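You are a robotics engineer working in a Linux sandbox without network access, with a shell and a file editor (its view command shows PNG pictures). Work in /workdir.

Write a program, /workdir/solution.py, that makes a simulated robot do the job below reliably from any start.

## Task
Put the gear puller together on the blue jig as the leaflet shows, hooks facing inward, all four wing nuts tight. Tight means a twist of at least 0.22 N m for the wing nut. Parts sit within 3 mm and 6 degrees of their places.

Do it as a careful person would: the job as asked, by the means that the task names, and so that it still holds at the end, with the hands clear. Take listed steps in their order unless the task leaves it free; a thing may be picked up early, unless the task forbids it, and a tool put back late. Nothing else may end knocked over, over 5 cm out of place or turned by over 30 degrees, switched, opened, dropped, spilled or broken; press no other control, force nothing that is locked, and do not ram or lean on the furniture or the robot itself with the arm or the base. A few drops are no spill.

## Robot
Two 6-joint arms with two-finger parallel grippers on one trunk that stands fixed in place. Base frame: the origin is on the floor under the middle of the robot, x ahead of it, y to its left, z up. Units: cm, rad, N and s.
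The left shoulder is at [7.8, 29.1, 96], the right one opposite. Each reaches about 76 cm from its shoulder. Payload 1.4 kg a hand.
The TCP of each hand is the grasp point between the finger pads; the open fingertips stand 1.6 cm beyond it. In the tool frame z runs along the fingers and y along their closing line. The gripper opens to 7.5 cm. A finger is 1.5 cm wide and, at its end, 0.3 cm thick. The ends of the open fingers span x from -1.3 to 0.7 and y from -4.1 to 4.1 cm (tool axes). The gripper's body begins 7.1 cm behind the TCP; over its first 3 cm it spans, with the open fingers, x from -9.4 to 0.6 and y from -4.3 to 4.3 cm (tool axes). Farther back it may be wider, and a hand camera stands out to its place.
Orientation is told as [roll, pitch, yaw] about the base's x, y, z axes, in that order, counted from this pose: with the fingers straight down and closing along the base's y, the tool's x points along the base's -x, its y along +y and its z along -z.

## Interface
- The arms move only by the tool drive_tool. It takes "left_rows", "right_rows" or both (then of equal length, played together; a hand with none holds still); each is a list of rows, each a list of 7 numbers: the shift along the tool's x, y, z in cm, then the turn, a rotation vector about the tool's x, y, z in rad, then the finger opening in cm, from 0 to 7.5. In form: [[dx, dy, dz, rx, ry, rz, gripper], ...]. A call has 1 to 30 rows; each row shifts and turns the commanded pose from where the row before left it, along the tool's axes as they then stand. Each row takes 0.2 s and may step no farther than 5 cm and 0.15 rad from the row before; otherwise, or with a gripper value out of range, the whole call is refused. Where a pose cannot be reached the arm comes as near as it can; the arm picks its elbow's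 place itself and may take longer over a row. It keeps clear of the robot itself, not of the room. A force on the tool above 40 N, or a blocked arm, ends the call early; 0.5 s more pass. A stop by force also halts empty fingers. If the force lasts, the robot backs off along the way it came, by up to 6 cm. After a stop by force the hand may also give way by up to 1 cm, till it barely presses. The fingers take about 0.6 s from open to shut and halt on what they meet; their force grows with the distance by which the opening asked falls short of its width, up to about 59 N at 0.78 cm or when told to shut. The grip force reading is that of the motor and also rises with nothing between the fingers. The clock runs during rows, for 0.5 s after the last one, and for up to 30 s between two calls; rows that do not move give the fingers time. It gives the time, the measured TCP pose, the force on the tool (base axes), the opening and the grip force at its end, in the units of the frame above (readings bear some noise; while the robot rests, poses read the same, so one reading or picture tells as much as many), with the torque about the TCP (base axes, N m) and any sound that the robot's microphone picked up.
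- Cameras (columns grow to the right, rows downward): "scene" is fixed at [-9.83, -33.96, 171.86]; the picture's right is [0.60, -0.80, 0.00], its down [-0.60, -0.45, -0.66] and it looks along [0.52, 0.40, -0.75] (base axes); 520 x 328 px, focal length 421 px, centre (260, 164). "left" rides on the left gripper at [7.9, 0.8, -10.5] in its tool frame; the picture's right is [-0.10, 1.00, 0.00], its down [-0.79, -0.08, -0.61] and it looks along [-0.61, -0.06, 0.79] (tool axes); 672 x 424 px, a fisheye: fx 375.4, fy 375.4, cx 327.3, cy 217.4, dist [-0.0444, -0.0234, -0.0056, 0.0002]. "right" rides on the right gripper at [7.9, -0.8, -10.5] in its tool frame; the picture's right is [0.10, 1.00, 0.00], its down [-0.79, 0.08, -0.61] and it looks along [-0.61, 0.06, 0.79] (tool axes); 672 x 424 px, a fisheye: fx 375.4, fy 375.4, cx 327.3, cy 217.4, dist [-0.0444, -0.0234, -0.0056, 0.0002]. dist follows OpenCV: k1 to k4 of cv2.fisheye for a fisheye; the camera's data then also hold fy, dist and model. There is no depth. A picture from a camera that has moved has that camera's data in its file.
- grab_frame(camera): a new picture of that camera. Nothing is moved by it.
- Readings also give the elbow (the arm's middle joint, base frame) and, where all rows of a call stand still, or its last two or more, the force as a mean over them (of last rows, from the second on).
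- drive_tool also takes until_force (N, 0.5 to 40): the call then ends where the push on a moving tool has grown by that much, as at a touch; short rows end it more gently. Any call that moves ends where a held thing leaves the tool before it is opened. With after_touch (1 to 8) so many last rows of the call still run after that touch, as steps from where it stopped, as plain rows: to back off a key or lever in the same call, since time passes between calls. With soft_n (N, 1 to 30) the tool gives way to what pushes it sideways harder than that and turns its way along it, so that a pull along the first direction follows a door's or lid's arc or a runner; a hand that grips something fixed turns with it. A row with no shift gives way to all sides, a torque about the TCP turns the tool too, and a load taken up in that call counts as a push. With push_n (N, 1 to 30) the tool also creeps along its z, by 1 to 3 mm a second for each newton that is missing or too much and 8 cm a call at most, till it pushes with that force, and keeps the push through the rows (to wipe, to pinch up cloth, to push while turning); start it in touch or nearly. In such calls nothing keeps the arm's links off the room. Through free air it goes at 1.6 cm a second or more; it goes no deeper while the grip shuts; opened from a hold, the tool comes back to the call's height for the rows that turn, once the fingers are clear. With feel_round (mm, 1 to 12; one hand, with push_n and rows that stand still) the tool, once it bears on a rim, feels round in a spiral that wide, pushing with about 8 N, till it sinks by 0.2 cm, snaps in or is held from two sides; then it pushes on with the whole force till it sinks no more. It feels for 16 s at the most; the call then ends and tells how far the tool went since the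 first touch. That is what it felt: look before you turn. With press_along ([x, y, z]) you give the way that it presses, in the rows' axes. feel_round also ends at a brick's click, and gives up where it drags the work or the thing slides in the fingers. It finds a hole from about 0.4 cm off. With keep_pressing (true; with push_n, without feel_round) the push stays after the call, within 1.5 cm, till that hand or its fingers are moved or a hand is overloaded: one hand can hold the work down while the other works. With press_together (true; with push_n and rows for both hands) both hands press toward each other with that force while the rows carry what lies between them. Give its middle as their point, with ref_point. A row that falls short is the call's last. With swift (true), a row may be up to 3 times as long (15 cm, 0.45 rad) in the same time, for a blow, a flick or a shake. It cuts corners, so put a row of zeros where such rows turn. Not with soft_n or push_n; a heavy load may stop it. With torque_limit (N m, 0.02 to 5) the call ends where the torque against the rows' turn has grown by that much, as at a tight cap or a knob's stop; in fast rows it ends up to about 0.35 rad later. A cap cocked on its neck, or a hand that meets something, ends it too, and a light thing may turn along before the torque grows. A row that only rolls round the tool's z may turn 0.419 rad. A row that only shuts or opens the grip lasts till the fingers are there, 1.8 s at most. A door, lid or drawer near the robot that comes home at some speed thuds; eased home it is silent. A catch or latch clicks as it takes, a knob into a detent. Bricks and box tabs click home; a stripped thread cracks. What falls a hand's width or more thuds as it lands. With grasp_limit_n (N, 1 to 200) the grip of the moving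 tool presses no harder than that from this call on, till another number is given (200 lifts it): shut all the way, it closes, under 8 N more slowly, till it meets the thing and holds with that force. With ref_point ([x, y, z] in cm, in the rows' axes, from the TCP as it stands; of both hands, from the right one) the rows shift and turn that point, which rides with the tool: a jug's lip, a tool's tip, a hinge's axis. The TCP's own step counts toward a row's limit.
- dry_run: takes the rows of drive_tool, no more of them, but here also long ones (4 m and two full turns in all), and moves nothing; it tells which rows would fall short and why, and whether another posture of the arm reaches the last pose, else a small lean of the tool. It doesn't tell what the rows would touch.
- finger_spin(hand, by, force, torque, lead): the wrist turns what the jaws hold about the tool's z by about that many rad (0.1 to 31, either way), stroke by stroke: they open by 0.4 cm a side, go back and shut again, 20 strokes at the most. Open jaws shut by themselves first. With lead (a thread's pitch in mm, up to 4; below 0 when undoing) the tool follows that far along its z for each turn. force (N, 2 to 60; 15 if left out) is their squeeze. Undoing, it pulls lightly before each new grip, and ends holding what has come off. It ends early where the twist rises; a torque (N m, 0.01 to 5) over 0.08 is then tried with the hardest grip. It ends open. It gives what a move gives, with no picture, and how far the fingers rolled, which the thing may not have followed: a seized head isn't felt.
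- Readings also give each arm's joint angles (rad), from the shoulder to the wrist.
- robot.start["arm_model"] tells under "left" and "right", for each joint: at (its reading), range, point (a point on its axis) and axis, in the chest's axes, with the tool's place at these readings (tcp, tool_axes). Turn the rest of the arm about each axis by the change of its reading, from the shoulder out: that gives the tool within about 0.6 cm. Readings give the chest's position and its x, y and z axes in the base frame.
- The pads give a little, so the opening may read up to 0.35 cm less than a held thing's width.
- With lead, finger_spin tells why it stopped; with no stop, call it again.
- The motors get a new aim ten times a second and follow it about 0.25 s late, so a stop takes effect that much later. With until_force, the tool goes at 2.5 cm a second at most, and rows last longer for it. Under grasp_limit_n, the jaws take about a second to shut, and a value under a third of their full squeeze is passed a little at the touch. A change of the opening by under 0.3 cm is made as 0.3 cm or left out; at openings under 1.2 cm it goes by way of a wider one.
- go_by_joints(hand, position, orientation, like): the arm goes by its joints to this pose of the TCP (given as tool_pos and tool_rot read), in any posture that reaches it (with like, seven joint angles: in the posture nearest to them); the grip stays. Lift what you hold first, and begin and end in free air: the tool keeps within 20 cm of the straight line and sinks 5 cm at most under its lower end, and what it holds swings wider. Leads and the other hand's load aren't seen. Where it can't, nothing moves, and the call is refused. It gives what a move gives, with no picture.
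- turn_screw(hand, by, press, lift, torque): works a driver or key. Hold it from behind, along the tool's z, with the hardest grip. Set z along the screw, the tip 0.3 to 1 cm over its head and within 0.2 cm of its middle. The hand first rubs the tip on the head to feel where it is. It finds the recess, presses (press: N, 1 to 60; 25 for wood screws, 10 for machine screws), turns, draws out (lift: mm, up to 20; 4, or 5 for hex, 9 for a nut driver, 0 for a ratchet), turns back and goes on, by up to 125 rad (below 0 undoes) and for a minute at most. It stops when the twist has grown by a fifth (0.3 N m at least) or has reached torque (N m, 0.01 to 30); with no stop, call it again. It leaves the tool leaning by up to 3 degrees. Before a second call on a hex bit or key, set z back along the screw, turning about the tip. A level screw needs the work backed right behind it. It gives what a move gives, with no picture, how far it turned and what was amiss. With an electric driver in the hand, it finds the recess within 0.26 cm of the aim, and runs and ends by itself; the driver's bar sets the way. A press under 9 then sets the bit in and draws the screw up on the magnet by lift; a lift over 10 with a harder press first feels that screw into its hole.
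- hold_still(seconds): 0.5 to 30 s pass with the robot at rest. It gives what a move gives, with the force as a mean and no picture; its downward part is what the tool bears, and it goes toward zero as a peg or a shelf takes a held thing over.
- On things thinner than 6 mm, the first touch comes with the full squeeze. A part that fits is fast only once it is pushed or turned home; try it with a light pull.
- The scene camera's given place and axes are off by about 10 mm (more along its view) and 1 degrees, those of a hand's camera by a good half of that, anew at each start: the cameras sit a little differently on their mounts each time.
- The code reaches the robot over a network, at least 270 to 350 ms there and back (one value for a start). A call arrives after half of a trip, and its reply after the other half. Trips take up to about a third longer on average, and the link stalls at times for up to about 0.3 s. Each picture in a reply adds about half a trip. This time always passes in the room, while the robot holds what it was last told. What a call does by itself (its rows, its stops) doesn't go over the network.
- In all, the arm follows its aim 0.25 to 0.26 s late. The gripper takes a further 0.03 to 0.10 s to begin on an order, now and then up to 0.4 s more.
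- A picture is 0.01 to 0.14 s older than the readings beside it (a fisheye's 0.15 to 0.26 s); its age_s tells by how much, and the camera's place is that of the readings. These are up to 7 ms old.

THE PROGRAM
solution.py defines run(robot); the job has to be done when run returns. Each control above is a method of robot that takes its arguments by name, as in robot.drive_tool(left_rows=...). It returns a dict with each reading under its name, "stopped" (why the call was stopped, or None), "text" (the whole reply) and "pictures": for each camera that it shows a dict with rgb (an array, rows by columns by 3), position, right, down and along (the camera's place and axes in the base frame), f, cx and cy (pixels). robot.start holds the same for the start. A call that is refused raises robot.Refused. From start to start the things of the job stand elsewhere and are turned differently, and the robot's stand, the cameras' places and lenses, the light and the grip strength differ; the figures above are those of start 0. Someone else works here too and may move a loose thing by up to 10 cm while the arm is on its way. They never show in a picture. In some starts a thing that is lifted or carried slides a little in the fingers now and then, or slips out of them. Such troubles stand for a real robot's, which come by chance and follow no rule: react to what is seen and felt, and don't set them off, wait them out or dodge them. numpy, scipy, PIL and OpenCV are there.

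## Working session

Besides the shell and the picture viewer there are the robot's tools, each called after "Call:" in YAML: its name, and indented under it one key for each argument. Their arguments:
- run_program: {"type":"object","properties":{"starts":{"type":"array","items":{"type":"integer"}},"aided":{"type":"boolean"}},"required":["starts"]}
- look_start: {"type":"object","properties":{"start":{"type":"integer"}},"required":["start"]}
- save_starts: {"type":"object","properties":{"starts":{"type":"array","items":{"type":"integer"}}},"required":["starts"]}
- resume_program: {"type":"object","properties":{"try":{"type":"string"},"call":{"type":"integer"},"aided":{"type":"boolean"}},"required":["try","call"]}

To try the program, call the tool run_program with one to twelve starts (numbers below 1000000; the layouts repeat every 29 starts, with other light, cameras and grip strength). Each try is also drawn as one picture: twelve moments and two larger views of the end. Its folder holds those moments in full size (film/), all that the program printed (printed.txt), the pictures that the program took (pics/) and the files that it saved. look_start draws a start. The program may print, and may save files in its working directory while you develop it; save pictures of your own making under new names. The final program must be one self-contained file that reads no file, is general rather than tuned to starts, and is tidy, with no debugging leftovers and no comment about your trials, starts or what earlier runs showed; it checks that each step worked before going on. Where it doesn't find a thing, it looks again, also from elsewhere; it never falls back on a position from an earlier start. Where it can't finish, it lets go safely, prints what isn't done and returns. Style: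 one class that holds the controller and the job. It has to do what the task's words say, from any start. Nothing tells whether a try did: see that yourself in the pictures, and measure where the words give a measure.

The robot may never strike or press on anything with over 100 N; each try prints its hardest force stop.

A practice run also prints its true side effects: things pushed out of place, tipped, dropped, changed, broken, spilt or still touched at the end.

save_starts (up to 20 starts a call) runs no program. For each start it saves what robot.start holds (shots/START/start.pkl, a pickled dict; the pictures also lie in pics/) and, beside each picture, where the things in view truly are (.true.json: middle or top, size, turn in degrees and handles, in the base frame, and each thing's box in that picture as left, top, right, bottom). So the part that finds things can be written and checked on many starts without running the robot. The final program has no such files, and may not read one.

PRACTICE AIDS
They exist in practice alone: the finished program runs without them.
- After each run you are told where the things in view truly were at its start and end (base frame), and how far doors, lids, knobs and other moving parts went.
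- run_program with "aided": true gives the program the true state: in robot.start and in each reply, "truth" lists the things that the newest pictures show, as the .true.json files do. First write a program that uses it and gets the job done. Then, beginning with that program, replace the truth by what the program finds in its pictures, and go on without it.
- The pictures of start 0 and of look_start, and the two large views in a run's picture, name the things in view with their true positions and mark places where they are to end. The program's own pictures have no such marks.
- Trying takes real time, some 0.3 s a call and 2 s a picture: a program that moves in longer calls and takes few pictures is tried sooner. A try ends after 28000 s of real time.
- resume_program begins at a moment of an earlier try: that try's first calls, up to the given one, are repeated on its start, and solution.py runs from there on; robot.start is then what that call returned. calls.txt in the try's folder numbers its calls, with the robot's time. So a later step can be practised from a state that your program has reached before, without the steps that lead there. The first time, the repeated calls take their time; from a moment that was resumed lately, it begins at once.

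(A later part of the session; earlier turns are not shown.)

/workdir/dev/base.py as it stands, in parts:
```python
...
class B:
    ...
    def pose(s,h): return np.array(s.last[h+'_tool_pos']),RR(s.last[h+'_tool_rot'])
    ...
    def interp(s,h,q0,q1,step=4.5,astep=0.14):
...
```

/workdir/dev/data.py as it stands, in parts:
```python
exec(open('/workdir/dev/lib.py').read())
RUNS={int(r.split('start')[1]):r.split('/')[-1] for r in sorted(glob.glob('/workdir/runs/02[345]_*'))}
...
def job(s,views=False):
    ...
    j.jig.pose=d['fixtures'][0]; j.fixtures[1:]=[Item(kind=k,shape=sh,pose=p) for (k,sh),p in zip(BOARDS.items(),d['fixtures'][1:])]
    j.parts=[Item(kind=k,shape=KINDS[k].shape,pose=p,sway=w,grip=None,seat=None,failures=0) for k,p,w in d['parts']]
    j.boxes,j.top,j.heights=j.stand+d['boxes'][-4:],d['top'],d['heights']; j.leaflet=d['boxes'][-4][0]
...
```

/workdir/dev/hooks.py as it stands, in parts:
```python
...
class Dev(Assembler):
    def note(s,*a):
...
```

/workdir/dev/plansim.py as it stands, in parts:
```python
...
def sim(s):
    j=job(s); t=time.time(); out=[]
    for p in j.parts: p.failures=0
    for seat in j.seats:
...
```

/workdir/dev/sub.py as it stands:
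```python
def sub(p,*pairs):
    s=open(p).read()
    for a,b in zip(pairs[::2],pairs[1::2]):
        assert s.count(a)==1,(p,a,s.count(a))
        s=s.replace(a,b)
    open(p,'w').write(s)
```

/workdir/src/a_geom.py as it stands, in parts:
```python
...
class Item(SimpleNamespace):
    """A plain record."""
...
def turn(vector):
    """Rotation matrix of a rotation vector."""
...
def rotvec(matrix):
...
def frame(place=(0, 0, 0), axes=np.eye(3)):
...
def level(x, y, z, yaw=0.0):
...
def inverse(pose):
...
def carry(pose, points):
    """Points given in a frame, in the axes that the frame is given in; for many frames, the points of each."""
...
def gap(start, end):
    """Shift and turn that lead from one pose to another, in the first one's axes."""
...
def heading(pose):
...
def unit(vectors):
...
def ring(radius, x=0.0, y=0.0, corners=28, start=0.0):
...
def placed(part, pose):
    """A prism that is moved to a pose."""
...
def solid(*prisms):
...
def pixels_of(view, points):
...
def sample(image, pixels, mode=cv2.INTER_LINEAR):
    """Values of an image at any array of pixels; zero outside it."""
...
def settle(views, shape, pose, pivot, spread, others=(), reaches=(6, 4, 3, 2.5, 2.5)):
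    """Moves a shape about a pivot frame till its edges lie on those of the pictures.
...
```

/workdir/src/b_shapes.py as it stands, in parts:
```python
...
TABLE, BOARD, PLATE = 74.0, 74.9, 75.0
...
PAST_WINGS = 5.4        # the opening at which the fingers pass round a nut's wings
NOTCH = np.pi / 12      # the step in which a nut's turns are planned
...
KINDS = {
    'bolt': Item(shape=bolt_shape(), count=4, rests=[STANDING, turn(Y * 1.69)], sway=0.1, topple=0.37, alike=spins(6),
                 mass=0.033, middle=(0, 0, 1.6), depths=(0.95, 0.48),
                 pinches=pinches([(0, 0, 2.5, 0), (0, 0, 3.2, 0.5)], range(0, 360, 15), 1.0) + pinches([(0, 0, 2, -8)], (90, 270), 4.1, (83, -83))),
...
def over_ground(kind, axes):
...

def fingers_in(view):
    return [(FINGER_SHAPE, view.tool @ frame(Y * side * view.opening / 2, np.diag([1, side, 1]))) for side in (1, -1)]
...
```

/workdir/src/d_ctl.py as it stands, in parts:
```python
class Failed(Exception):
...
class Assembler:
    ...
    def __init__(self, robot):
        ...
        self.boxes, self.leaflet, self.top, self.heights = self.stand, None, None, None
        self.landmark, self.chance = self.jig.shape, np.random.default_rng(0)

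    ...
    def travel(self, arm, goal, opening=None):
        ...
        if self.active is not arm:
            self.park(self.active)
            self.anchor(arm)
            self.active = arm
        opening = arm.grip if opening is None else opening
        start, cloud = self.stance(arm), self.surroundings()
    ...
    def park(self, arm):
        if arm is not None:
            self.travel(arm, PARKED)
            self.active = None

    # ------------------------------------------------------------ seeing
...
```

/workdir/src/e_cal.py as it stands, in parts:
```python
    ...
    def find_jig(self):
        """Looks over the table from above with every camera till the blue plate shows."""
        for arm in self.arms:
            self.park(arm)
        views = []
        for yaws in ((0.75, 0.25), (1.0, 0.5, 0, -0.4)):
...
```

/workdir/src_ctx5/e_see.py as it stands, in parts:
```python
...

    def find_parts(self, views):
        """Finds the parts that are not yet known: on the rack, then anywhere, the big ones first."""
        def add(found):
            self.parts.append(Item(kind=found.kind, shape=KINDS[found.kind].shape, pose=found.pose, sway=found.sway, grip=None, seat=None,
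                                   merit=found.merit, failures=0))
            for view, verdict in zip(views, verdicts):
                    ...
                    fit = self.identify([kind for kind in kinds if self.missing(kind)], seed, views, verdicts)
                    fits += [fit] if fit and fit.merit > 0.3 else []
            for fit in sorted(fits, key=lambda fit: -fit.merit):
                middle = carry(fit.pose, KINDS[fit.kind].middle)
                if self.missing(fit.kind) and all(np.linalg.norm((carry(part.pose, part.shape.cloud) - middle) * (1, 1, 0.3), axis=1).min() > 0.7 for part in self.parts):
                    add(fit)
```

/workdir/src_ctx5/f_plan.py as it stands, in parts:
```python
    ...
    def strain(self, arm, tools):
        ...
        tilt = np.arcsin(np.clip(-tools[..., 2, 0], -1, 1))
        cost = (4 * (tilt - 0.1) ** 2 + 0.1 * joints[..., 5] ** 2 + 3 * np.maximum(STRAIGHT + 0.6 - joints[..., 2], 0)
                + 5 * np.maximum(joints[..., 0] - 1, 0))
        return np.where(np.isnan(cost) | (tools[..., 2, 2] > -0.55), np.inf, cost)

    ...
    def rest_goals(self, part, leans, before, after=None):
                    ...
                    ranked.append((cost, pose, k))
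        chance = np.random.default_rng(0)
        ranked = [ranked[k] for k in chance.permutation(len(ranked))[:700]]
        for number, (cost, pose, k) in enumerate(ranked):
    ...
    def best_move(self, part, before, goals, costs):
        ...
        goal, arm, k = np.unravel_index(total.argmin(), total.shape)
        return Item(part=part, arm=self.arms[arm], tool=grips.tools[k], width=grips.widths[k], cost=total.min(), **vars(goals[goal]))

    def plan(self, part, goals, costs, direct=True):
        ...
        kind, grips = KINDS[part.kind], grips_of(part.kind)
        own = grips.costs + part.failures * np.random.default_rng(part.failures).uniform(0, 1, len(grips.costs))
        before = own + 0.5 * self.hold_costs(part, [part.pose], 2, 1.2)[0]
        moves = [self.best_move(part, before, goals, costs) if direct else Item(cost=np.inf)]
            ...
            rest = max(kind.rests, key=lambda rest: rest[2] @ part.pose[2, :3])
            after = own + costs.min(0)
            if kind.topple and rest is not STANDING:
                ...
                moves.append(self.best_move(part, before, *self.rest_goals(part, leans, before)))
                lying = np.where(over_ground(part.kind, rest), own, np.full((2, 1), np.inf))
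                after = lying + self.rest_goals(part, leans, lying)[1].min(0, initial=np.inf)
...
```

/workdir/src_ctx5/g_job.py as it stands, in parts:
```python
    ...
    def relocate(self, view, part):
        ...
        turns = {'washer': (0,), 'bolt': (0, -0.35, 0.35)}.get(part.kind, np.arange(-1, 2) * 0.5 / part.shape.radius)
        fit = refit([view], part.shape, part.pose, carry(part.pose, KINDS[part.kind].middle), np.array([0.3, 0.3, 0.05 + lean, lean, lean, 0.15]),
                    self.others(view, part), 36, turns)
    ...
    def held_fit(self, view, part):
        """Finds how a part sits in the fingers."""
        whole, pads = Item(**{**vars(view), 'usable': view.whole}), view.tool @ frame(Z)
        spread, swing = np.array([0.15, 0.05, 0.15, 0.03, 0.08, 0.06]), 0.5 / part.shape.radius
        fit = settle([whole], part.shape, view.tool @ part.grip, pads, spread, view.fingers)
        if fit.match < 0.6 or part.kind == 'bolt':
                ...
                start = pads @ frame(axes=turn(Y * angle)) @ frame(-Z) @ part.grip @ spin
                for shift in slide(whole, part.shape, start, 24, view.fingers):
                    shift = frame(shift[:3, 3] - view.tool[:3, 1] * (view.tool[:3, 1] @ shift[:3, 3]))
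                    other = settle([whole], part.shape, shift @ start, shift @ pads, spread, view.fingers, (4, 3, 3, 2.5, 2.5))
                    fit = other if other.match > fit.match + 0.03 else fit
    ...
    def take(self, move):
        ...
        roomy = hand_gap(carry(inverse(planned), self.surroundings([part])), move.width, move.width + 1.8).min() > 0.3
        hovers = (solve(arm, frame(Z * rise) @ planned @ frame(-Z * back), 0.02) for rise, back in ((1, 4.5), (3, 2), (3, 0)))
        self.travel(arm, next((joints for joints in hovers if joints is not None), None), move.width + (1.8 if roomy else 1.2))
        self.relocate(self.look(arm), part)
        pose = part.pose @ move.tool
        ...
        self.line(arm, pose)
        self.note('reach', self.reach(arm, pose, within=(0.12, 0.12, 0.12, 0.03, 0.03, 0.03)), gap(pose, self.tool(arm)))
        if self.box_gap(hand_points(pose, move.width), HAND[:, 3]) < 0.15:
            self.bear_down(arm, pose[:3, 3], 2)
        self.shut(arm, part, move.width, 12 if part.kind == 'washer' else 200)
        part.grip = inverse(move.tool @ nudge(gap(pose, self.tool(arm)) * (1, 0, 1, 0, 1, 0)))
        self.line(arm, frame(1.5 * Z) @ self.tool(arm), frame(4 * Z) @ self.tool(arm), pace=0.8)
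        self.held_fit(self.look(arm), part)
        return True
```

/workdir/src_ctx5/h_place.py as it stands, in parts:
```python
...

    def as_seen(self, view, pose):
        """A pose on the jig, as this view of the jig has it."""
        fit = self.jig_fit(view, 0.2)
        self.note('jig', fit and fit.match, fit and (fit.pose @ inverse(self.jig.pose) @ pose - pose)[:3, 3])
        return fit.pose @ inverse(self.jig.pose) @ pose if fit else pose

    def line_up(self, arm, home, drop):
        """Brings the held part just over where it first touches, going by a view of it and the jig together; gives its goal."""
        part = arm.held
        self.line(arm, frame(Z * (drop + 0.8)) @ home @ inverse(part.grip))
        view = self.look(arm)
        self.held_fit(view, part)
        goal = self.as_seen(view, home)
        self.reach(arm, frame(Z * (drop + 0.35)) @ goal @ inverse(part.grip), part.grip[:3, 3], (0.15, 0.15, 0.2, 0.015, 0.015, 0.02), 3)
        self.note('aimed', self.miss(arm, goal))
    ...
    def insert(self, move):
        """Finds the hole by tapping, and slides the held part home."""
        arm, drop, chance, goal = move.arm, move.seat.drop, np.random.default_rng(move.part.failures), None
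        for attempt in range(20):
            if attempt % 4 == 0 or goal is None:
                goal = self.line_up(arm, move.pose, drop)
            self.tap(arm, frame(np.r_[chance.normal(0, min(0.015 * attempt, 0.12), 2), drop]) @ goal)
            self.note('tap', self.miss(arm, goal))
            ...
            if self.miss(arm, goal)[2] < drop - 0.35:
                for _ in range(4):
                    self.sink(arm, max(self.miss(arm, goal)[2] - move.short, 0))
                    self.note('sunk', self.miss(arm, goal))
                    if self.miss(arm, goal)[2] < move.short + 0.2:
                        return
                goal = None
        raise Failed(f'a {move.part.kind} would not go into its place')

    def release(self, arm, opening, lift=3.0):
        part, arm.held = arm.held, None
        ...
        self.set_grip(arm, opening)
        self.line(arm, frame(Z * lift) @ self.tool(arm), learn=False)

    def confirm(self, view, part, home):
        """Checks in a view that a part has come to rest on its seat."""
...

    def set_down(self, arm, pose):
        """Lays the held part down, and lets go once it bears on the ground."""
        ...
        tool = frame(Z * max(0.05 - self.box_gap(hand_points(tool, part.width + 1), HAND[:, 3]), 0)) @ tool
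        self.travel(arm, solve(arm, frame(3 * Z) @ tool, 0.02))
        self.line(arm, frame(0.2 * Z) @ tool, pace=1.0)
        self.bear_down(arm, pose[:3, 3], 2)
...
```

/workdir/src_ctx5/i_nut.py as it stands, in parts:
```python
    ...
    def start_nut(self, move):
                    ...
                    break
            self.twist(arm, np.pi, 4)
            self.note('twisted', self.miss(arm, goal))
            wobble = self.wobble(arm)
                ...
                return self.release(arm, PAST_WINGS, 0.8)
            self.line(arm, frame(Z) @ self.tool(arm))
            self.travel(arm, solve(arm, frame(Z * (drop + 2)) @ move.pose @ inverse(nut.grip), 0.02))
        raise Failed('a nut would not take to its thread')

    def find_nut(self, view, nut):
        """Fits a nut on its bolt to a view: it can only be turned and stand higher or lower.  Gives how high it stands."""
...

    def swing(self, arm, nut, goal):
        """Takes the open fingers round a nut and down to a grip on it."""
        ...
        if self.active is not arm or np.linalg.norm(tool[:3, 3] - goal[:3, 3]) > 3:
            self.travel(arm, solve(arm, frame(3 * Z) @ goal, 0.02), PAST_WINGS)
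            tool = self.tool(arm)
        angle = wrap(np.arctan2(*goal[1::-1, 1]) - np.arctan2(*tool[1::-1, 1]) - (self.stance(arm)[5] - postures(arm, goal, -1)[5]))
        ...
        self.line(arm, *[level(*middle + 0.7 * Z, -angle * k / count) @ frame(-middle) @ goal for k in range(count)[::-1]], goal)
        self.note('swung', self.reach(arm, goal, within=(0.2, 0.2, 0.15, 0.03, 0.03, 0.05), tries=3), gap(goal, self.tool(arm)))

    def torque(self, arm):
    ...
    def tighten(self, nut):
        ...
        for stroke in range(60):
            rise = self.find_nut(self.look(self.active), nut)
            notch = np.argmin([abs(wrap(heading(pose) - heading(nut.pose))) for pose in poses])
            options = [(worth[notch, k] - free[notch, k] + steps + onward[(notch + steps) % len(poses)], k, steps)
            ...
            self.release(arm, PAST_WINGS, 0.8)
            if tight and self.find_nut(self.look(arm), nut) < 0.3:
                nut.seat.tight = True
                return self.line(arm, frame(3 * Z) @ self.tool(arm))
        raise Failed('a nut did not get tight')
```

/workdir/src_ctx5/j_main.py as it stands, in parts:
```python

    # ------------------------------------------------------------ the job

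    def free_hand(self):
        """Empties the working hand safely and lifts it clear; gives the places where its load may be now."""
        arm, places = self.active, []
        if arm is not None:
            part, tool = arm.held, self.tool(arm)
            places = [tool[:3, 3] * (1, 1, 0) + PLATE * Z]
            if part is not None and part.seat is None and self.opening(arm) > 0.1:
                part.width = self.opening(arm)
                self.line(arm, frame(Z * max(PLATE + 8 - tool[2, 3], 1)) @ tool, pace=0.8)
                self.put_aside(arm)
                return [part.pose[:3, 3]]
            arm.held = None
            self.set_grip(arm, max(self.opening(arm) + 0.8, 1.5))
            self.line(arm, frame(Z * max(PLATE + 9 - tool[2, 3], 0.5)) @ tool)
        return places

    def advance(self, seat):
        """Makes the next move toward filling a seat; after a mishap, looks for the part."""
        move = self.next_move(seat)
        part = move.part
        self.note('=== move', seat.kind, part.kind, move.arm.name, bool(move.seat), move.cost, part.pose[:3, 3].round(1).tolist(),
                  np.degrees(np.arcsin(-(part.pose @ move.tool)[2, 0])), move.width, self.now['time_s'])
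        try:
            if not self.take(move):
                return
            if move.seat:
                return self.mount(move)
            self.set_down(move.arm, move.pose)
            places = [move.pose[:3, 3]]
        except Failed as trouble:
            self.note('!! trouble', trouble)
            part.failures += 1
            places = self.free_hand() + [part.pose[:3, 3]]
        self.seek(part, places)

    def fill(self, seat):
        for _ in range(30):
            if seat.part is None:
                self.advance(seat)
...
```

```bash
cd /workdir; python3 - <<'EOF'
exec(open('dev/sub.py').read())
sub('src/d_ctl.py','self.landmark, self.chance = self.jig.shape, np.random.default_rng(0)','self.landmark, self.setbacks, self.chance = self.jig.shape, [], np.random.default_rng(0)')
sub('src/f_plan.py',
'''        cost = (4 * (tilt - 0.1) ** 2 + 0.1 * joints[..., 5] ** 2 + 3 * np.maximum(STRAIGHT + 0.6 - joints[..., 2], 0)
                + 5 * np.maximum(joints[..., 0] - 1, 0))
        return''','''        cost = (4 * (tilt - 0.1) ** 2 + 0.1 * joints[..., 5] ** 2 + 5 * np.maximum(joints[..., 0] - 1, 0)
                + np.interp(joints[..., 2] - STRAIGHT, (0.2, 0.45, 0.7), (9, 1, 0)))
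        if np.any(close := np.isfinite(cost) & (tools[..., 0, 3] < 38)):
            cost[close] += np.interp(body_gap(arm, joints[close]), (0.1, 1.5), (5, 0), left=np.nan)
        for tool in compress(self.setbacks, [setback.arm is arm for setback in self.setbacks]):
            cost += 1.5 * (np.linalg.norm(tools[..., :3, 3] - tool.pose[:3, 3], axis=-1) < 4) * (np.sum(tools[..., :3, :3] * tool.pose[:3, :3], (-1, -2)) > 2.9)
        return''',
'''        own = grips.costs + part.failures * np.random.default_rng(part.failures).uniform(0, 1, len(grips.costs))
        before = own + 0.5''','''        before = grips.costs + 0.5''',
'after = own + costs.min(0)','after = grips.costs + costs.min(0)',
'np.where(over_ground(part.kind, rest), own,','np.where(over_ground(part.kind, rest), grips.costs,',
'''        chance = np.random.default_rng(0)
        ranked = [ranked[k] for k in chance.permutation''','''        ranked = [ranked[k] for k in self.chance.permutation''')
sub('src/f_plan.py','''        for tool in compress(self.setbacks, [setback.arm is arm for setback in self.setbacks]):
            cost += 1.5 * (np.linalg.norm(tools[..., :3, 3] - tool.pose[:3, 3], axis=-1) < 4) * (np.sum(tools[..., :3, :3] * tool.pose[:3, :3], (-1, -2)) > 2.9)
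''','''        for tool in (tool for other, tool in self.setbacks if other is arm):
            near = np.linalg.norm(tools[..., :3, 3] - tool[:3, 3], axis=-1) < 4
            cost += 1.5 * (near & (np.sum(tools[..., :3, :3] * tool[:3, :3], (-1, -2)) > 2.9))
''')
sub('src/e_see.py','def find_parts(self, views):','def find_parts(self, views, least=0.3):',
'merit=found.merit, failures=0))','merit=found.merit))',
'fit and fit.merit > 0.3 else','fit and fit.merit > least else')

open('src/e_sur.py','w').write('''
    def picture_from(self, arm, joints):
        """Takes a picture from a stance; gives none if the arm can't get there."""
        with suppress(Failed):
            self.travel(arm, joints, 7.5)
            return [self.look(arm)]
        return []

    def sweep(self, shift):
        """Takes pictures of the whole table top, each arm on its side."""
        views = []
        for arm, rows in zip(self.arms[::-1], ((-50, -35, -20, -5), (0, 15, 30, 45))):
            spots = []
            for number, y in enumerate(rows):
                for x in (-17, 0, 16)[::1 if number % 2 else -1]:
                    way = (carry(self.jig.pose, (x + shift[0], y + shift[1], 0)) - arm.foot) * (1, 1, 0)
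                    spot = arm.foot * (1, 1, 0) + unit(way) * np.clip(np.linalg.norm(way), 20, 56) + Z * PLATE
                    if all(np.linalg.norm(spot - other) > 8 for other in spots):
                        views += self.picture_from(arm, next(self.viewpoints(arm, spot, (30, 35, 26), (shift[2],), (0.1, -0.1, 0.3, -0.3, 0.5)), None))
                        spots.append(spot)
        return views

    def inspect(self, point, distances=(22, 26, 30, 35)):
        """Takes pictures of a place from up to three sides."""
        arm = min(self.arms, key=lambda arm: np.linalg.norm(point - arm.foot) - 8 * (arm is self.active))
        views = []
        for yaws, tilts in (((0.8, 0.5), (0.3, 0.1, 0.5, -0.2)), ((0,), (-0.3, -0.1, 0.1, 0.3, 0.5)), ((-0.8, -0.5), (0.3, 0.1, 0.5, -0.2))):
            views += self.picture_from(arm, next(self.viewpoints(arm, point, distances, yaws, tilts), None))
        return views

    def review(self, views, least=0.45):
        """Forgets the loose parts that these views don't confirm, and finds all that are missing, with a closer look at unclear ones."""
        for part in list(self.parts):
            near = self.best_views(views, middle_of(part), 3)
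            if part.seat is None and len(near) > 1 and np.linalg.norm(near[0].pose[:3, 3] - middle_of(part)) < 40:
                fit = settle(near, part.shape, part.pose, frame(middle_of(part)), np.array([0.15, 0.15, 0.05, 0.01, 0.01, 0.05]), self.others(near[0], part))
                self.note('review', part.kind, fit.match)
                if fit.match < min(0.42, 0.75 * part.merit):
                    self.parts.remove(part)
        known = list(self.parts)
        self.find_parts(views)
        if unclear := [part for part in self.parts if part not in known and part.merit < 0.5]:
            for part in unclear:
                views += self.inspect(middle_of(part), (19, 22, 26, 30, 35))
            self.parts = [part for part in self.parts if part not in unclear]
            self.find_parts(views, least)

    def search(self, views=()):
        """Sweeps the table, each time from other places, till all parts are known."""
        views = list(views)
        for shift, least in (((0, 0, 0), 0.42), ((7, -7, 0.4), 0.37), ((-5, 7, -0.4), 0.3))[bool(views):]:
            if any(map(self.missing, KINDS)):
                views += self.sweep(shift)
                self.review(views, least)

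    def get_ready(self):
        """Finds the jig, calibrates both arms on it, and finds everything else."""
        views = self.find_jig()
        self.boxes = self.stand + [(self.jig.pose @ frame((17, 0, -1), turn(Y * 0.25)) @ frame((2, 0, 14)), np.array([2, 29, 14]))]
        for arm in self.arms:
            self.learn_arm(arm)
        views += self.sweep((0, 0, 0))
        self.sharpen(views)
        self.chart(views)
        self.review(views, 0.37)
        self.search(views)

    def seek(self, part, places):
        """Looks for a part that isn't where it was thought to be: round the likely places first, then everywhere."""
        self.parts.remove(part)
        views = []
        for distances, place in product(((22, 26, 30, 35), (36, 32, 28)), places):
            if self.missing(part.kind):
                views += self.inspect(place, distances)
                self.review(views)
        self.search()
''')
sub('src/b_shapes.py','''def fingers_in(view):''','''def middle_of(part):
    return carry(part.pose, KINDS[part.kind].middle)


def fingers_in(view):''')
sub('src/e_see.py','''                middle = carry(fit.pose, KINDS[fit.kind].middle)
''','''                middle = middle_of(fit)
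''')
sub('src/g_job.py',
'carry(part.pose, KINDS[part.kind].middle), np.array','middle_of(part), np.array',
'''view.whole}), view.tool @ frame(Z)
''','''view.whole}), view.tool @ frame(Z)
        fingers = fingers_in(view)
''',
'pads, spread, view.fingers)','pads, spread, fingers)','start, 24, view.fingers)','start, 24, fingers)','spread, view.fingers, (4','spread, fingers, (4',
'''        hovers = (solve(arm, frame(Z * rise) @ planned @ frame(-Z * back), 0.02) for rise, back in ((1, 4.5), (3, 2), (3, 0)))
        self.travel(arm, next((joints for joints in hovers if joints is not None), None), move.width + (1.8 if roomy else 1.2))
''','''        self.hover(arm, [frame(Z * rise) @ planned @ frame(-Z * back) for rise, back in ((1, 4.5), (0, 4.5), (3, 2), (2, 0))],
                   move.width + (1.8 if roomy else 1.2))
''',
'''        self.note('reach', self.reach(arm, pose, within=(0.12, 0.12, 0.12, 0.03, 0.03, 0.03)), gap(pose, self.tool(arm)))
''','''        miss = self.reach(arm, pose, within=(0.12, 0.12, 0.12, 0.03, 0.03, 0.03))
        self.note('reach', miss, gap(pose, self.tool(arm)))
        if miss > 3:
            raise Failed(f'the fingers did not get round a {part.kind}')
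''',
"12 if part.kind == 'washer' else 200)","200)",
'''        self.line(arm, frame(1.5 * Z) @ self.tool(arm), frame(4 * Z) @ self.tool(arm), pace=0.8)
''','''        self.lift(arm, 4, pace=0.8)
''')
sub('src/h_place.py',
'''    def as_seen(self, view, pose):
        """A pose on the jig, as this view of the jig has it."""
        fit = self.jig_fit(view, 0.2)
        self.note('jig', fit and fit.match, fit and (fit.pose @ inverse(self.jig.pose) @ pose - pose)[:3, 3])
        return fit.pose @ inverse(self.jig.pose) @ pose if fit else pose

    def line_up(self, arm, home, drop):
        """Brings the held part just over where it first touches, going by a view of it and the jig together; gives its goal."""
        part = arm.held
        self.line(arm, frame(Z * (drop + 0.8)) @ home @ inverse(part.grip))
        view = self.look(arm)
        self.held_fit(view, part)
        goal = self.as_seen(view, home)
''','''    def suit_grip(self, move):
        """Picks the way round and the height to let go at that suit the part as it sits in the fingers."""
        part, cloud = move.part, self.surroundings()
        part.grip = min((part.grip @ alike for alike in KINDS[part.kind].alike), key=lambda grip: -np.trace((move.tool @ grip)[:3, :3]))
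        tool = move.pose @ inverse(part.grip)
        while self.clearance(frame(Z * move.short) @ tool, cloud, move.width, move.width + 0.7) < -0.1 and move.short < 1:
            move.short += 0.1
        highest = move.seat.drop if part.kind == 'nut' else min(move.seat.drop - 0.3, 0.75)
        if move.short > highest or np.linalg.norm(rotvec((move.tool @ part.grip)[:3, :3])) > 0.55:
            raise Failed(f'a {part.kind} sits wrongly in the fingers')

    def line_up(self, move):
        """Brings the held part just over where it first touches, going by a view of it and the jig together; gives its goal."""
        arm, part, drop = move.arm, move.part, move.seat.drop
        self.line(arm, frame(Z * (drop + 0.8)) @ move.pose @ inverse(part.grip))
        view = self.look(arm)
        self.held_fit(view, part)
        self.suit_grip(move)
        goal = self.register(view) @ move.pose
''',
'''        arm, drop, chance, goal = move.arm, move.seat.drop, np.random.default_rng(move.part.failures), None
''','''        arm, drop, goal = move.arm, move.seat.drop, None
''',
'goal = self.line_up(arm, move.pose, drop)','goal = self.line_up(move)',
'np.r_[chance.normal','np.r_[self.chance.normal',
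'''                for _ in range(4):
                    self.sink(arm, max(self.miss(arm, goal)[2] - move.short, 0))
                    self.note('sunk', self.miss(arm, goal))
                    if self.miss(arm, goal)[2] < move.short + 0.2:
                        return
                goal = None
''','''                for _ in range(4):
                    self.sink(arm, max(self.miss(arm, goal)[2] - move.short, 0))
                    self.note('sunk', self.miss(arm, goal))
                    if down := self.miss(arm, goal)[2] < move.short + 0.2:
                        break
                if down and (drop > move.short + 1 or self.seated([self.look(arm)], move.part, move.seat, move.short)):
                    return
                goal = None
''',
'''        self.line(arm, frame(Z * lift) @ self.tool(arm), learn=False)
''','''        self.lift(arm, lift, learn=False)
''')
s=open('src/h_place.py').read()
a=s.index('    def confirm('); b=s.index('    def set_down(')
s=s[:a]+'''    def seat_fit(self, views, part, seat, short=0.0):
        """The best fit of a part on its seat, or a little short of it, unless one where it hangs higher is clearly better."""
        home, others = self.jig.pose @ seat.pose, self.others(views[0], part)
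        start = frame(Z * short) @ home
        best = settle(views, part.shape, start, start, np.array([0.04, 0.04, 0.06 + 0.3 * short, 0.02, 0.02, 0.02]), others, (4, 3, 3, 2.5))
        starts = [frame(Z * rise) @ home for rise in np.arange(0.3, seat.drop + 0.25, 0.3)]
        if part.kind == 'washer':
            starts += [frame(Z * (seat.drop - 0.2), turn((*axis, 0))) for axis in np.vstack([ring(0.45, corners=6), ring(0.85, corners=8)])]
            starts[-14:] = [home @ start for start in starts[-14:]]
        fits = [settle(views, part.shape, start, start, np.array([0.1, 0.1, 0.15, 0.08, 0.08, 0.03]), others, (4, 3, 3, 2.5)) for start in starts]
        self.note('seat', part.kind, best.match, gap(home, best.pose), 'else', *[(round(fit.match, 2), gap(home, fit.pose).round(2)) for fit in [max(fits, key=lambda fit: fit.match)]])
        best = max(best, *fits, key=lambda fit: fit.match + 0.07 * (fit is best))
        if part.kind == 'washer':
            face = carry(best.pose, np.c_[ring(0.85), np.full(28, 0.22)])
            colours = np.log(np.vstack([sample(view.rgb, pixels_of(view, face)) for view in views]) + 2)
            best.match *= np.mean(colours @ (0, 1, -1) > 0.2) > 0.3
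        return best

    def seated(self, views, part, seat, short=0.0):
        """Whether views show a part down on its seat, or no more than a little short of it."""
        for view in views:
            self.register(view)
        if part.kind == 'nut':
            return self.nut_fit(views, part, seat).match > 0.45
        fit, home = self.seat_fit(views, part, seat, short), self.jig.pose @ seat.pose
        rise = np.clip(fit.pose[2, 3] - home[2, 3], 0, short)
        return fit.match > 0.38 and likeness(part.kind, fit.pose, frame(Z * rise) @ home) < 0.3 + 0.01 * part.shape.radius

    def book(self, part, seat):
        """Notes that a part is on its seat.  Those that sit snugly serve from now on as landmarks."""
        part.seat, seat.part = seat, part
        if part.kind != 'nut':
            part.pose = self.jig.pose @ seat.pose
        if part.kind not in ('nut', 'jaw'):
            self.landmark = solid(*self.landmark.prisms, *[placed(piece, seat.pose) for piece in part.shape.prisms])

    def mount(self, move):
        """Puts the held part on its seat."""
        arm, part = move.arm, move.part
        self.suit_grip(move)
        self.hover(arm, [frame(Z * (move.seat.drop + rise)) @ move.pose @ inverse(part.grip) for rise in (3, 2, 1.2)])
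        move.arrived = True
        if part.kind == 'nut':
            return self.start_nut(move)
        self.insert(move)
        self.release(arm, part.width + 0.85)
        if not self.seated([self.look(arm)], part, move.seat):
            raise Failed(f'a {part.kind} is not on its seat')
        self.book(part, move.seat)

'''+s[b:]
s=s.replace('''            starts += [frame(Z * (seat.drop - 0.2), turn((*axis, 0))) for axis in np.vstack([ring(0.45, corners=6), ring(0.85, corners=8)])]
            starts[-14:] = [home @ start for start in starts[-14:]]
''','''            starts += [home @ frame(Z * (seat.drop - 0.2), turn((*axis, 0))) for axis in [*ring(0.45, corners=6), *ring(0.85, corners=8)]]
''')
s=s.replace('''        self.travel(arm, solve(arm, frame(3 * Z) @ tool, 0.02))
''','''        self.hover(arm, [frame(Z * rise) @ tool for rise in (3, 1.5)])
''')
open('src/h_place.py','w').write(s)
sub('src/f_plan.py','cost=total.min(), **vars','cost=total.min(), arrived=False, **vars')
EOF
python3 - <<'EOF'
exec(open('/workdir/dev/sub.py').read())
import os; os.chdir('/workdir')
sub('src/i_nut.py',
'goal = self.line_up(arm, move.pose, drop)','goal = self.line_up(move)',
'''            self.twist(arm, np.pi, 4)
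''','''            self.book(nut, move.seat)
            self.twist(arm, np.pi, 4)
''',
'''            self.line(arm, frame(Z) @ self.tool(arm))
            self.travel(arm, solve(arm, frame(Z * (drop + 2)) @ move.pose @ inverse(nut.grip), 0.02))
''','''            nut.seat = move.seat.part = None
            self.lift(arm, 1)
            self.hover(arm, [frame(Z * (drop + rise)) @ move.pose @ inverse(nut.grip) for rise in (2, 1.2)])
''')
s=open('src/i_nut.py').read()
a=s.index('    def find_nut('); b=s.index('    def swing(')
s=s[:a]+'''    def nut_fit(self, views, nut, seat):
        """Fits a nut on its bolt to views: it can only be turned and stand higher or lower."""
        home, others, fits = self.jig.pose @ seat.pose, self.others(views[0], nut), []
        yaw, rise = heading(nut.pose) - heading(home), np.clip(nut.pose[2, 3] - home[2, 3], 0, seat.drop)
        for starts in ([(yaw, rise), (yaw + 0.2, rise), (yaw - 0.2, rise)], product(np.arange(12) * NOTCH, (0.1, 0.45, 0.8))):
            for start in (home @ level(0, 0, rise, yaw) for yaw, rise in starts):
                fits.append(settle(views, nut.shape, start, start, np.array([0.04, 0.04, 0.2, 0.01, 0.01, 0.15]), others))
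            fit = max(fits, key=lambda fit: fit.match)
            if fit.match > 0.55:
                break
        self.note('nut', fit.match, gap(home, fit.pose), 'off', gap(nut.pose, fit.pose))
        nut.pose = fit.pose
        return fit

    def find_nut(self, nut):
        """Looks at the nut under the hand.  Gives how high it stands over its seat."""
        view = self.look(self.active)
        slip, fit = self.register(view), self.nut_fit([view], nut, nut.seat)
        if fit.match < 0.35:
            raise Failed('a nut is not on its bolt')
        nut.pose = slip @ fit.pose
        return fit.pose[2, 3] - (self.jig.pose @ nut.seat.pose)[2, 3]

'''+s[b:]
open('src/i_nut.py','w').write(s)
sub('src/i_nut.py',
'''            self.travel(arm, solve(arm, frame(3 * Z) @ goal, 0.02), PAST_WINGS)
''','''            self.hover(arm, [frame(Z * rise) @ goal for rise in (3, 2)], PAST_WINGS)
''',
'''        self.note('swung', self.reach(arm, goal, within=(0.2, 0.2, 0.15, 0.03, 0.03, 0.05), tries=3), gap(goal, self.tool(arm)))
''','''        miss = self.reach(arm, goal, within=(0.2, 0.2, 0.15, 0.03, 0.03, 0.05), tries=3)
        self.note('swung', miss, gap(goal, self.tool(arm)))
        if miss > 3:
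            raise Failed('the fingers did not get round a nut')
''',
'''            rise = self.find_nut(self.look(self.active), nut)
''','''            if stroke % 3 == 0:
                self.anchor(self.active, self.active.aim)
            rise = self.find_nut(nut)
''',
'self.find_nut(self.look(arm), nut) < 0.3','self.find_nut(nut) < 0.3',
'return self.line(arm, frame(3 * Z) @ self.tool(arm))','return self.lift(arm, 3)')
open('src/j_main.py','w').write('''
    # ------------------------------------------------------------ the job

    def free_hand(self):
        """Empties the working hand safely and lifts it clear.  Gives the place over which it let go."""
        arm = self.active
        for _ in range(3):
            if arm.held is not None and arm.held.seat is None and self.opening(arm) > 0.1:
                arm.held.width = self.opening(arm)
                with suppress(Failed):
                    self.lift(arm, max(PLATE + 8 - self.tool(arm)[2, 3], 1), pace=0.8)
                    self.put_aside(arm)
        tool, arm.held = self.tool(arm), None
        with suppress(Failed):
            self.set_grip(arm, np.clip(self.opening(arm) + 0.8, 1.5, 7.5))
            self.lift(arm, max(PLATE + 9 - tool[2, 3], 0.5))
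        return np.r_[carry(tool, Z)[:2], PLATE]

    def recover(self, part, seat=None):
        """After a mishap, frees the hand and finds the part again; first of all on its seat, if it may be there."""
        places = [self.free_hand(), middle_of(part)]
        if seat is not None:
            part.seat = seat.part = None
            views = self.inspect((self.jig.pose @ seat.pose)[:3, 3])
            if views and self.seated(views, part, seat):
                return self.book(part, seat)
            if views and part.kind != 'nut' and (fit := self.seat_fit(views, part, seat)).match > 0.55:
                part.pose, part.sway = fit.pose, KINDS[part.kind].sway
                return
        self.seek(part, places[:1 + (np.linalg.norm(places[0] - places[1]) > 10)])

    def advance(self, seat):
        """Makes the next move toward filling a seat."""
        move = self.next_move(seat)
        arm, part, start = move.arm, move.part, move.part.pose
        self.note('=== move', seat.kind, part.kind, move.arm.name, bool(move.seat), move.cost, part.pose[:3, 3].round(1).tolist(),
                  np.degrees(np.arcsin(-(part.pose @ move.tool)[2, 0])), move.width, self.now['time_s'])
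        try:
            if not self.take(move):
                return
            if move.seat:
                return self.mount(move)
            self.set_down(arm, move.pose)
            self.seek(part, [middle_of(part)])
        except Failed as trouble:
            self.note('!! trouble', trouble)
            self.setbacks += [(arm, start @ move.tool), (arm, move.pose @ move.tool)]
            holds = arm.held is not None and part.seat is None and self.opening(arm) > 0.1
            self.recover(part, move.seat if move.arrived and not holds else None)

    def fill(self, seat):
        """Works till a seat has its part, and a nut is tight."""
        self.setbacks, surveys = [], 0
        for _ in range(30):
            try:
                if seat.part is None:
                    self.advance(seat)
                elif seat.kind == 'nut' and not seat.tight:
                    self.tighten(seat.part)
                else:
                    return
            except Failed as trouble:
                self.note('!! trouble', trouble)
                if seat.part is not None:
                    self.setbacks.append((self.active, self.tool(self.active)))
                    self.recover(seat.part, seat)
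                elif (surveys := surveys + 1) < 3:
                    self.parts = [part for part in self.parts if part.seat is not None]
                    self.search()
                else:
                    raise
        raise Failed(f'a {seat.kind} could not be put in its place')

    def work(self):
        try:
            self.get_ready()
            for seat in self.seats:
                self.fill(seat)
        except Failed as trouble:
            undone = [seat.kind for seat in self.seats if seat.part is None or seat.kind == 'nut' and not seat.tight]
            print(f'Not finished, because {trouble}. Still to be fitted: {", ".join(undone)}.')
            self.free_hand()
        with suppress(Failed):
            self.park(self.active)
''')
sub('src/d_ctl.py','''            self.park(self.active)
            self.anchor(arm)
            self.active = arm
''','''            self.park(self.active)
            self.anchor(arm)
            self.active = arm
''','''        if arm is not None:
            self.travel(arm, PARKED)
            self.active = None
''','''        if arm is not None:
            self.travel(arm, PARKED)
''')
sub('src/e_cal.py','''        for arm in self.arms:
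            self.park(arm)
''','''        self.park(self.arms[1])
''')
EOF
cat >> dev/aid.py <<'EOF'
_load=load
def load(robot,path,cls=None):
    j=_load(robot,path,cls); j.landmark,j.setbacks,j.chance=j.jig.shape,[],np.random.default_rng(0)
    stand=Assembler(Item(start=pickle.load(open('/workdir/shots/0/start.pkl','rb')))).stand; j.boxes=stand+j.boxes[len(j.stand):]; j.stand=stand
    for seat in j.seats:
        if seat.part: j.book(seat.part,seat)
    return j
EOF
dev/build.sh dev/full.py; sed -i 's/for p in j.parts: p.failures=0/pass/' dev/plansim.py; sed -i 's/seat=None,failures=0/seat=None,merit=0.6/' dev/data.py; (python3 dev/plansim.py $(seq 0 2 28) > tmp/ps0.txt 2>&1 & python3 dev/plansim.py $(seq 1 2 28) > tmp/ps1.txt 2>&1; wait); cat tmp/ps0.txt tmp/ps1.txt | cut -c1-330
```

```text
2048 solution.py
{'bolt': 2244, 'link': 252, 'washer': 1512, 'nut': 604, 'jaw': 1086, 'yoke': 2764} 1.5067486763000488
0 [47. 15.] 11s n~L-0(6) l~R15(6)
2 [47. -6.] 13s j~R5 n~R-15(7) l~R10(6) l~R10(7)
4 [47. 26.] 39s j~L15 b~R35 b~R50(7) b~R-36^(11) y~L8/40(10) l~R25(6) n~R5
6 [47. -5.] 13s l~R5(6) j~R30(6) l~R5(7)
8 [56. 15.] 28s y~L15(6) b~R25 b~L-38^(9) l~R30(8) j~L45(34) jL40(18) l~R35(8) wL45(5) n~R5
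10 [ 52. -11.] 19s l~R10(8) y~L10(5) j~L10(18) jR15(15) l~R15(9)
12 [42. 29.] 17s n~L5
14 [48.  4.] 22s y~L5/-8(5) n~L5(7) n~L10(7) l~R10(5) j~L5(7) l~R10(6)
16 [42. 20.] 16s n~L20 l~R10(6)
18 [46. 26.] 14s n~L5 jL25(6) l~R25(6) nL40(5)
20 [36. 26.] 20s j~L5 n~L-0 n~R-10
Traceback (most recent call last):
  File "/workdir/dev/plansim.py", line 28, in <module>
    for s in sys.argv[1:]: sim(int(s))
                           ~~~^^^^^^^^
  File "/workdir/dev/plansim.py", line 5, in sim
    j=job(s); t=time.time(); out=[]
  File "<string>", line 15, in job
KeyError: 22
{'bolt': 2244, 'link': 252, 'washer': 1512, 'nut': 604, 'jaw': 1086, 'yoke': 2764} 1.503938913345337
1 [46.  6.] 21s y~L15(6) l~R15(5) j~L5(6) l~R5(6) n~R-10
3 [48.  8.] 16s l~R20(5) l~R20(6) n~R-33T^(14)
5 [47. -5.] 13s l~R10(6) l~R10(6)
7 [48. 14.] 15s y~L15(6) l~R10(6) n~R5
9 [51. -5.] 14s y~R37/-32(12) l~R15(7) j~L5(10) jR45(6) l~R15(7)
11 [42. 20.] 16s y~L10
13 [41.  1.] 33s y~R20(6) n~R40(5) b~R53^(10) l~R10(6) l~R5(7) n~R0T^(17) n~L-33T^(13) nR-35(10)
15 [ 43. -20.] 33s j~R-0 bR55(7) FAIL[nut-8]
17 [42. -7.] 15s 
19 [41. 30.] 16s n~R-33T^(13)
21 [41. 31.] 16s nL-15T(6)
23 [42. 20.] 20s n~L-30(5) n~R5 n~R20 nL-25(6)
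25 [52. -9.] 19s j~L45(35) b~R35T^(17) b~R-38^(9) l~R20(8) y~L14/-24(11) jR20(16) l~R25(9)
27 [48. 16.] 16s l~R20(5) l~R25(6) n~R5 n~R-33T^(13)
```

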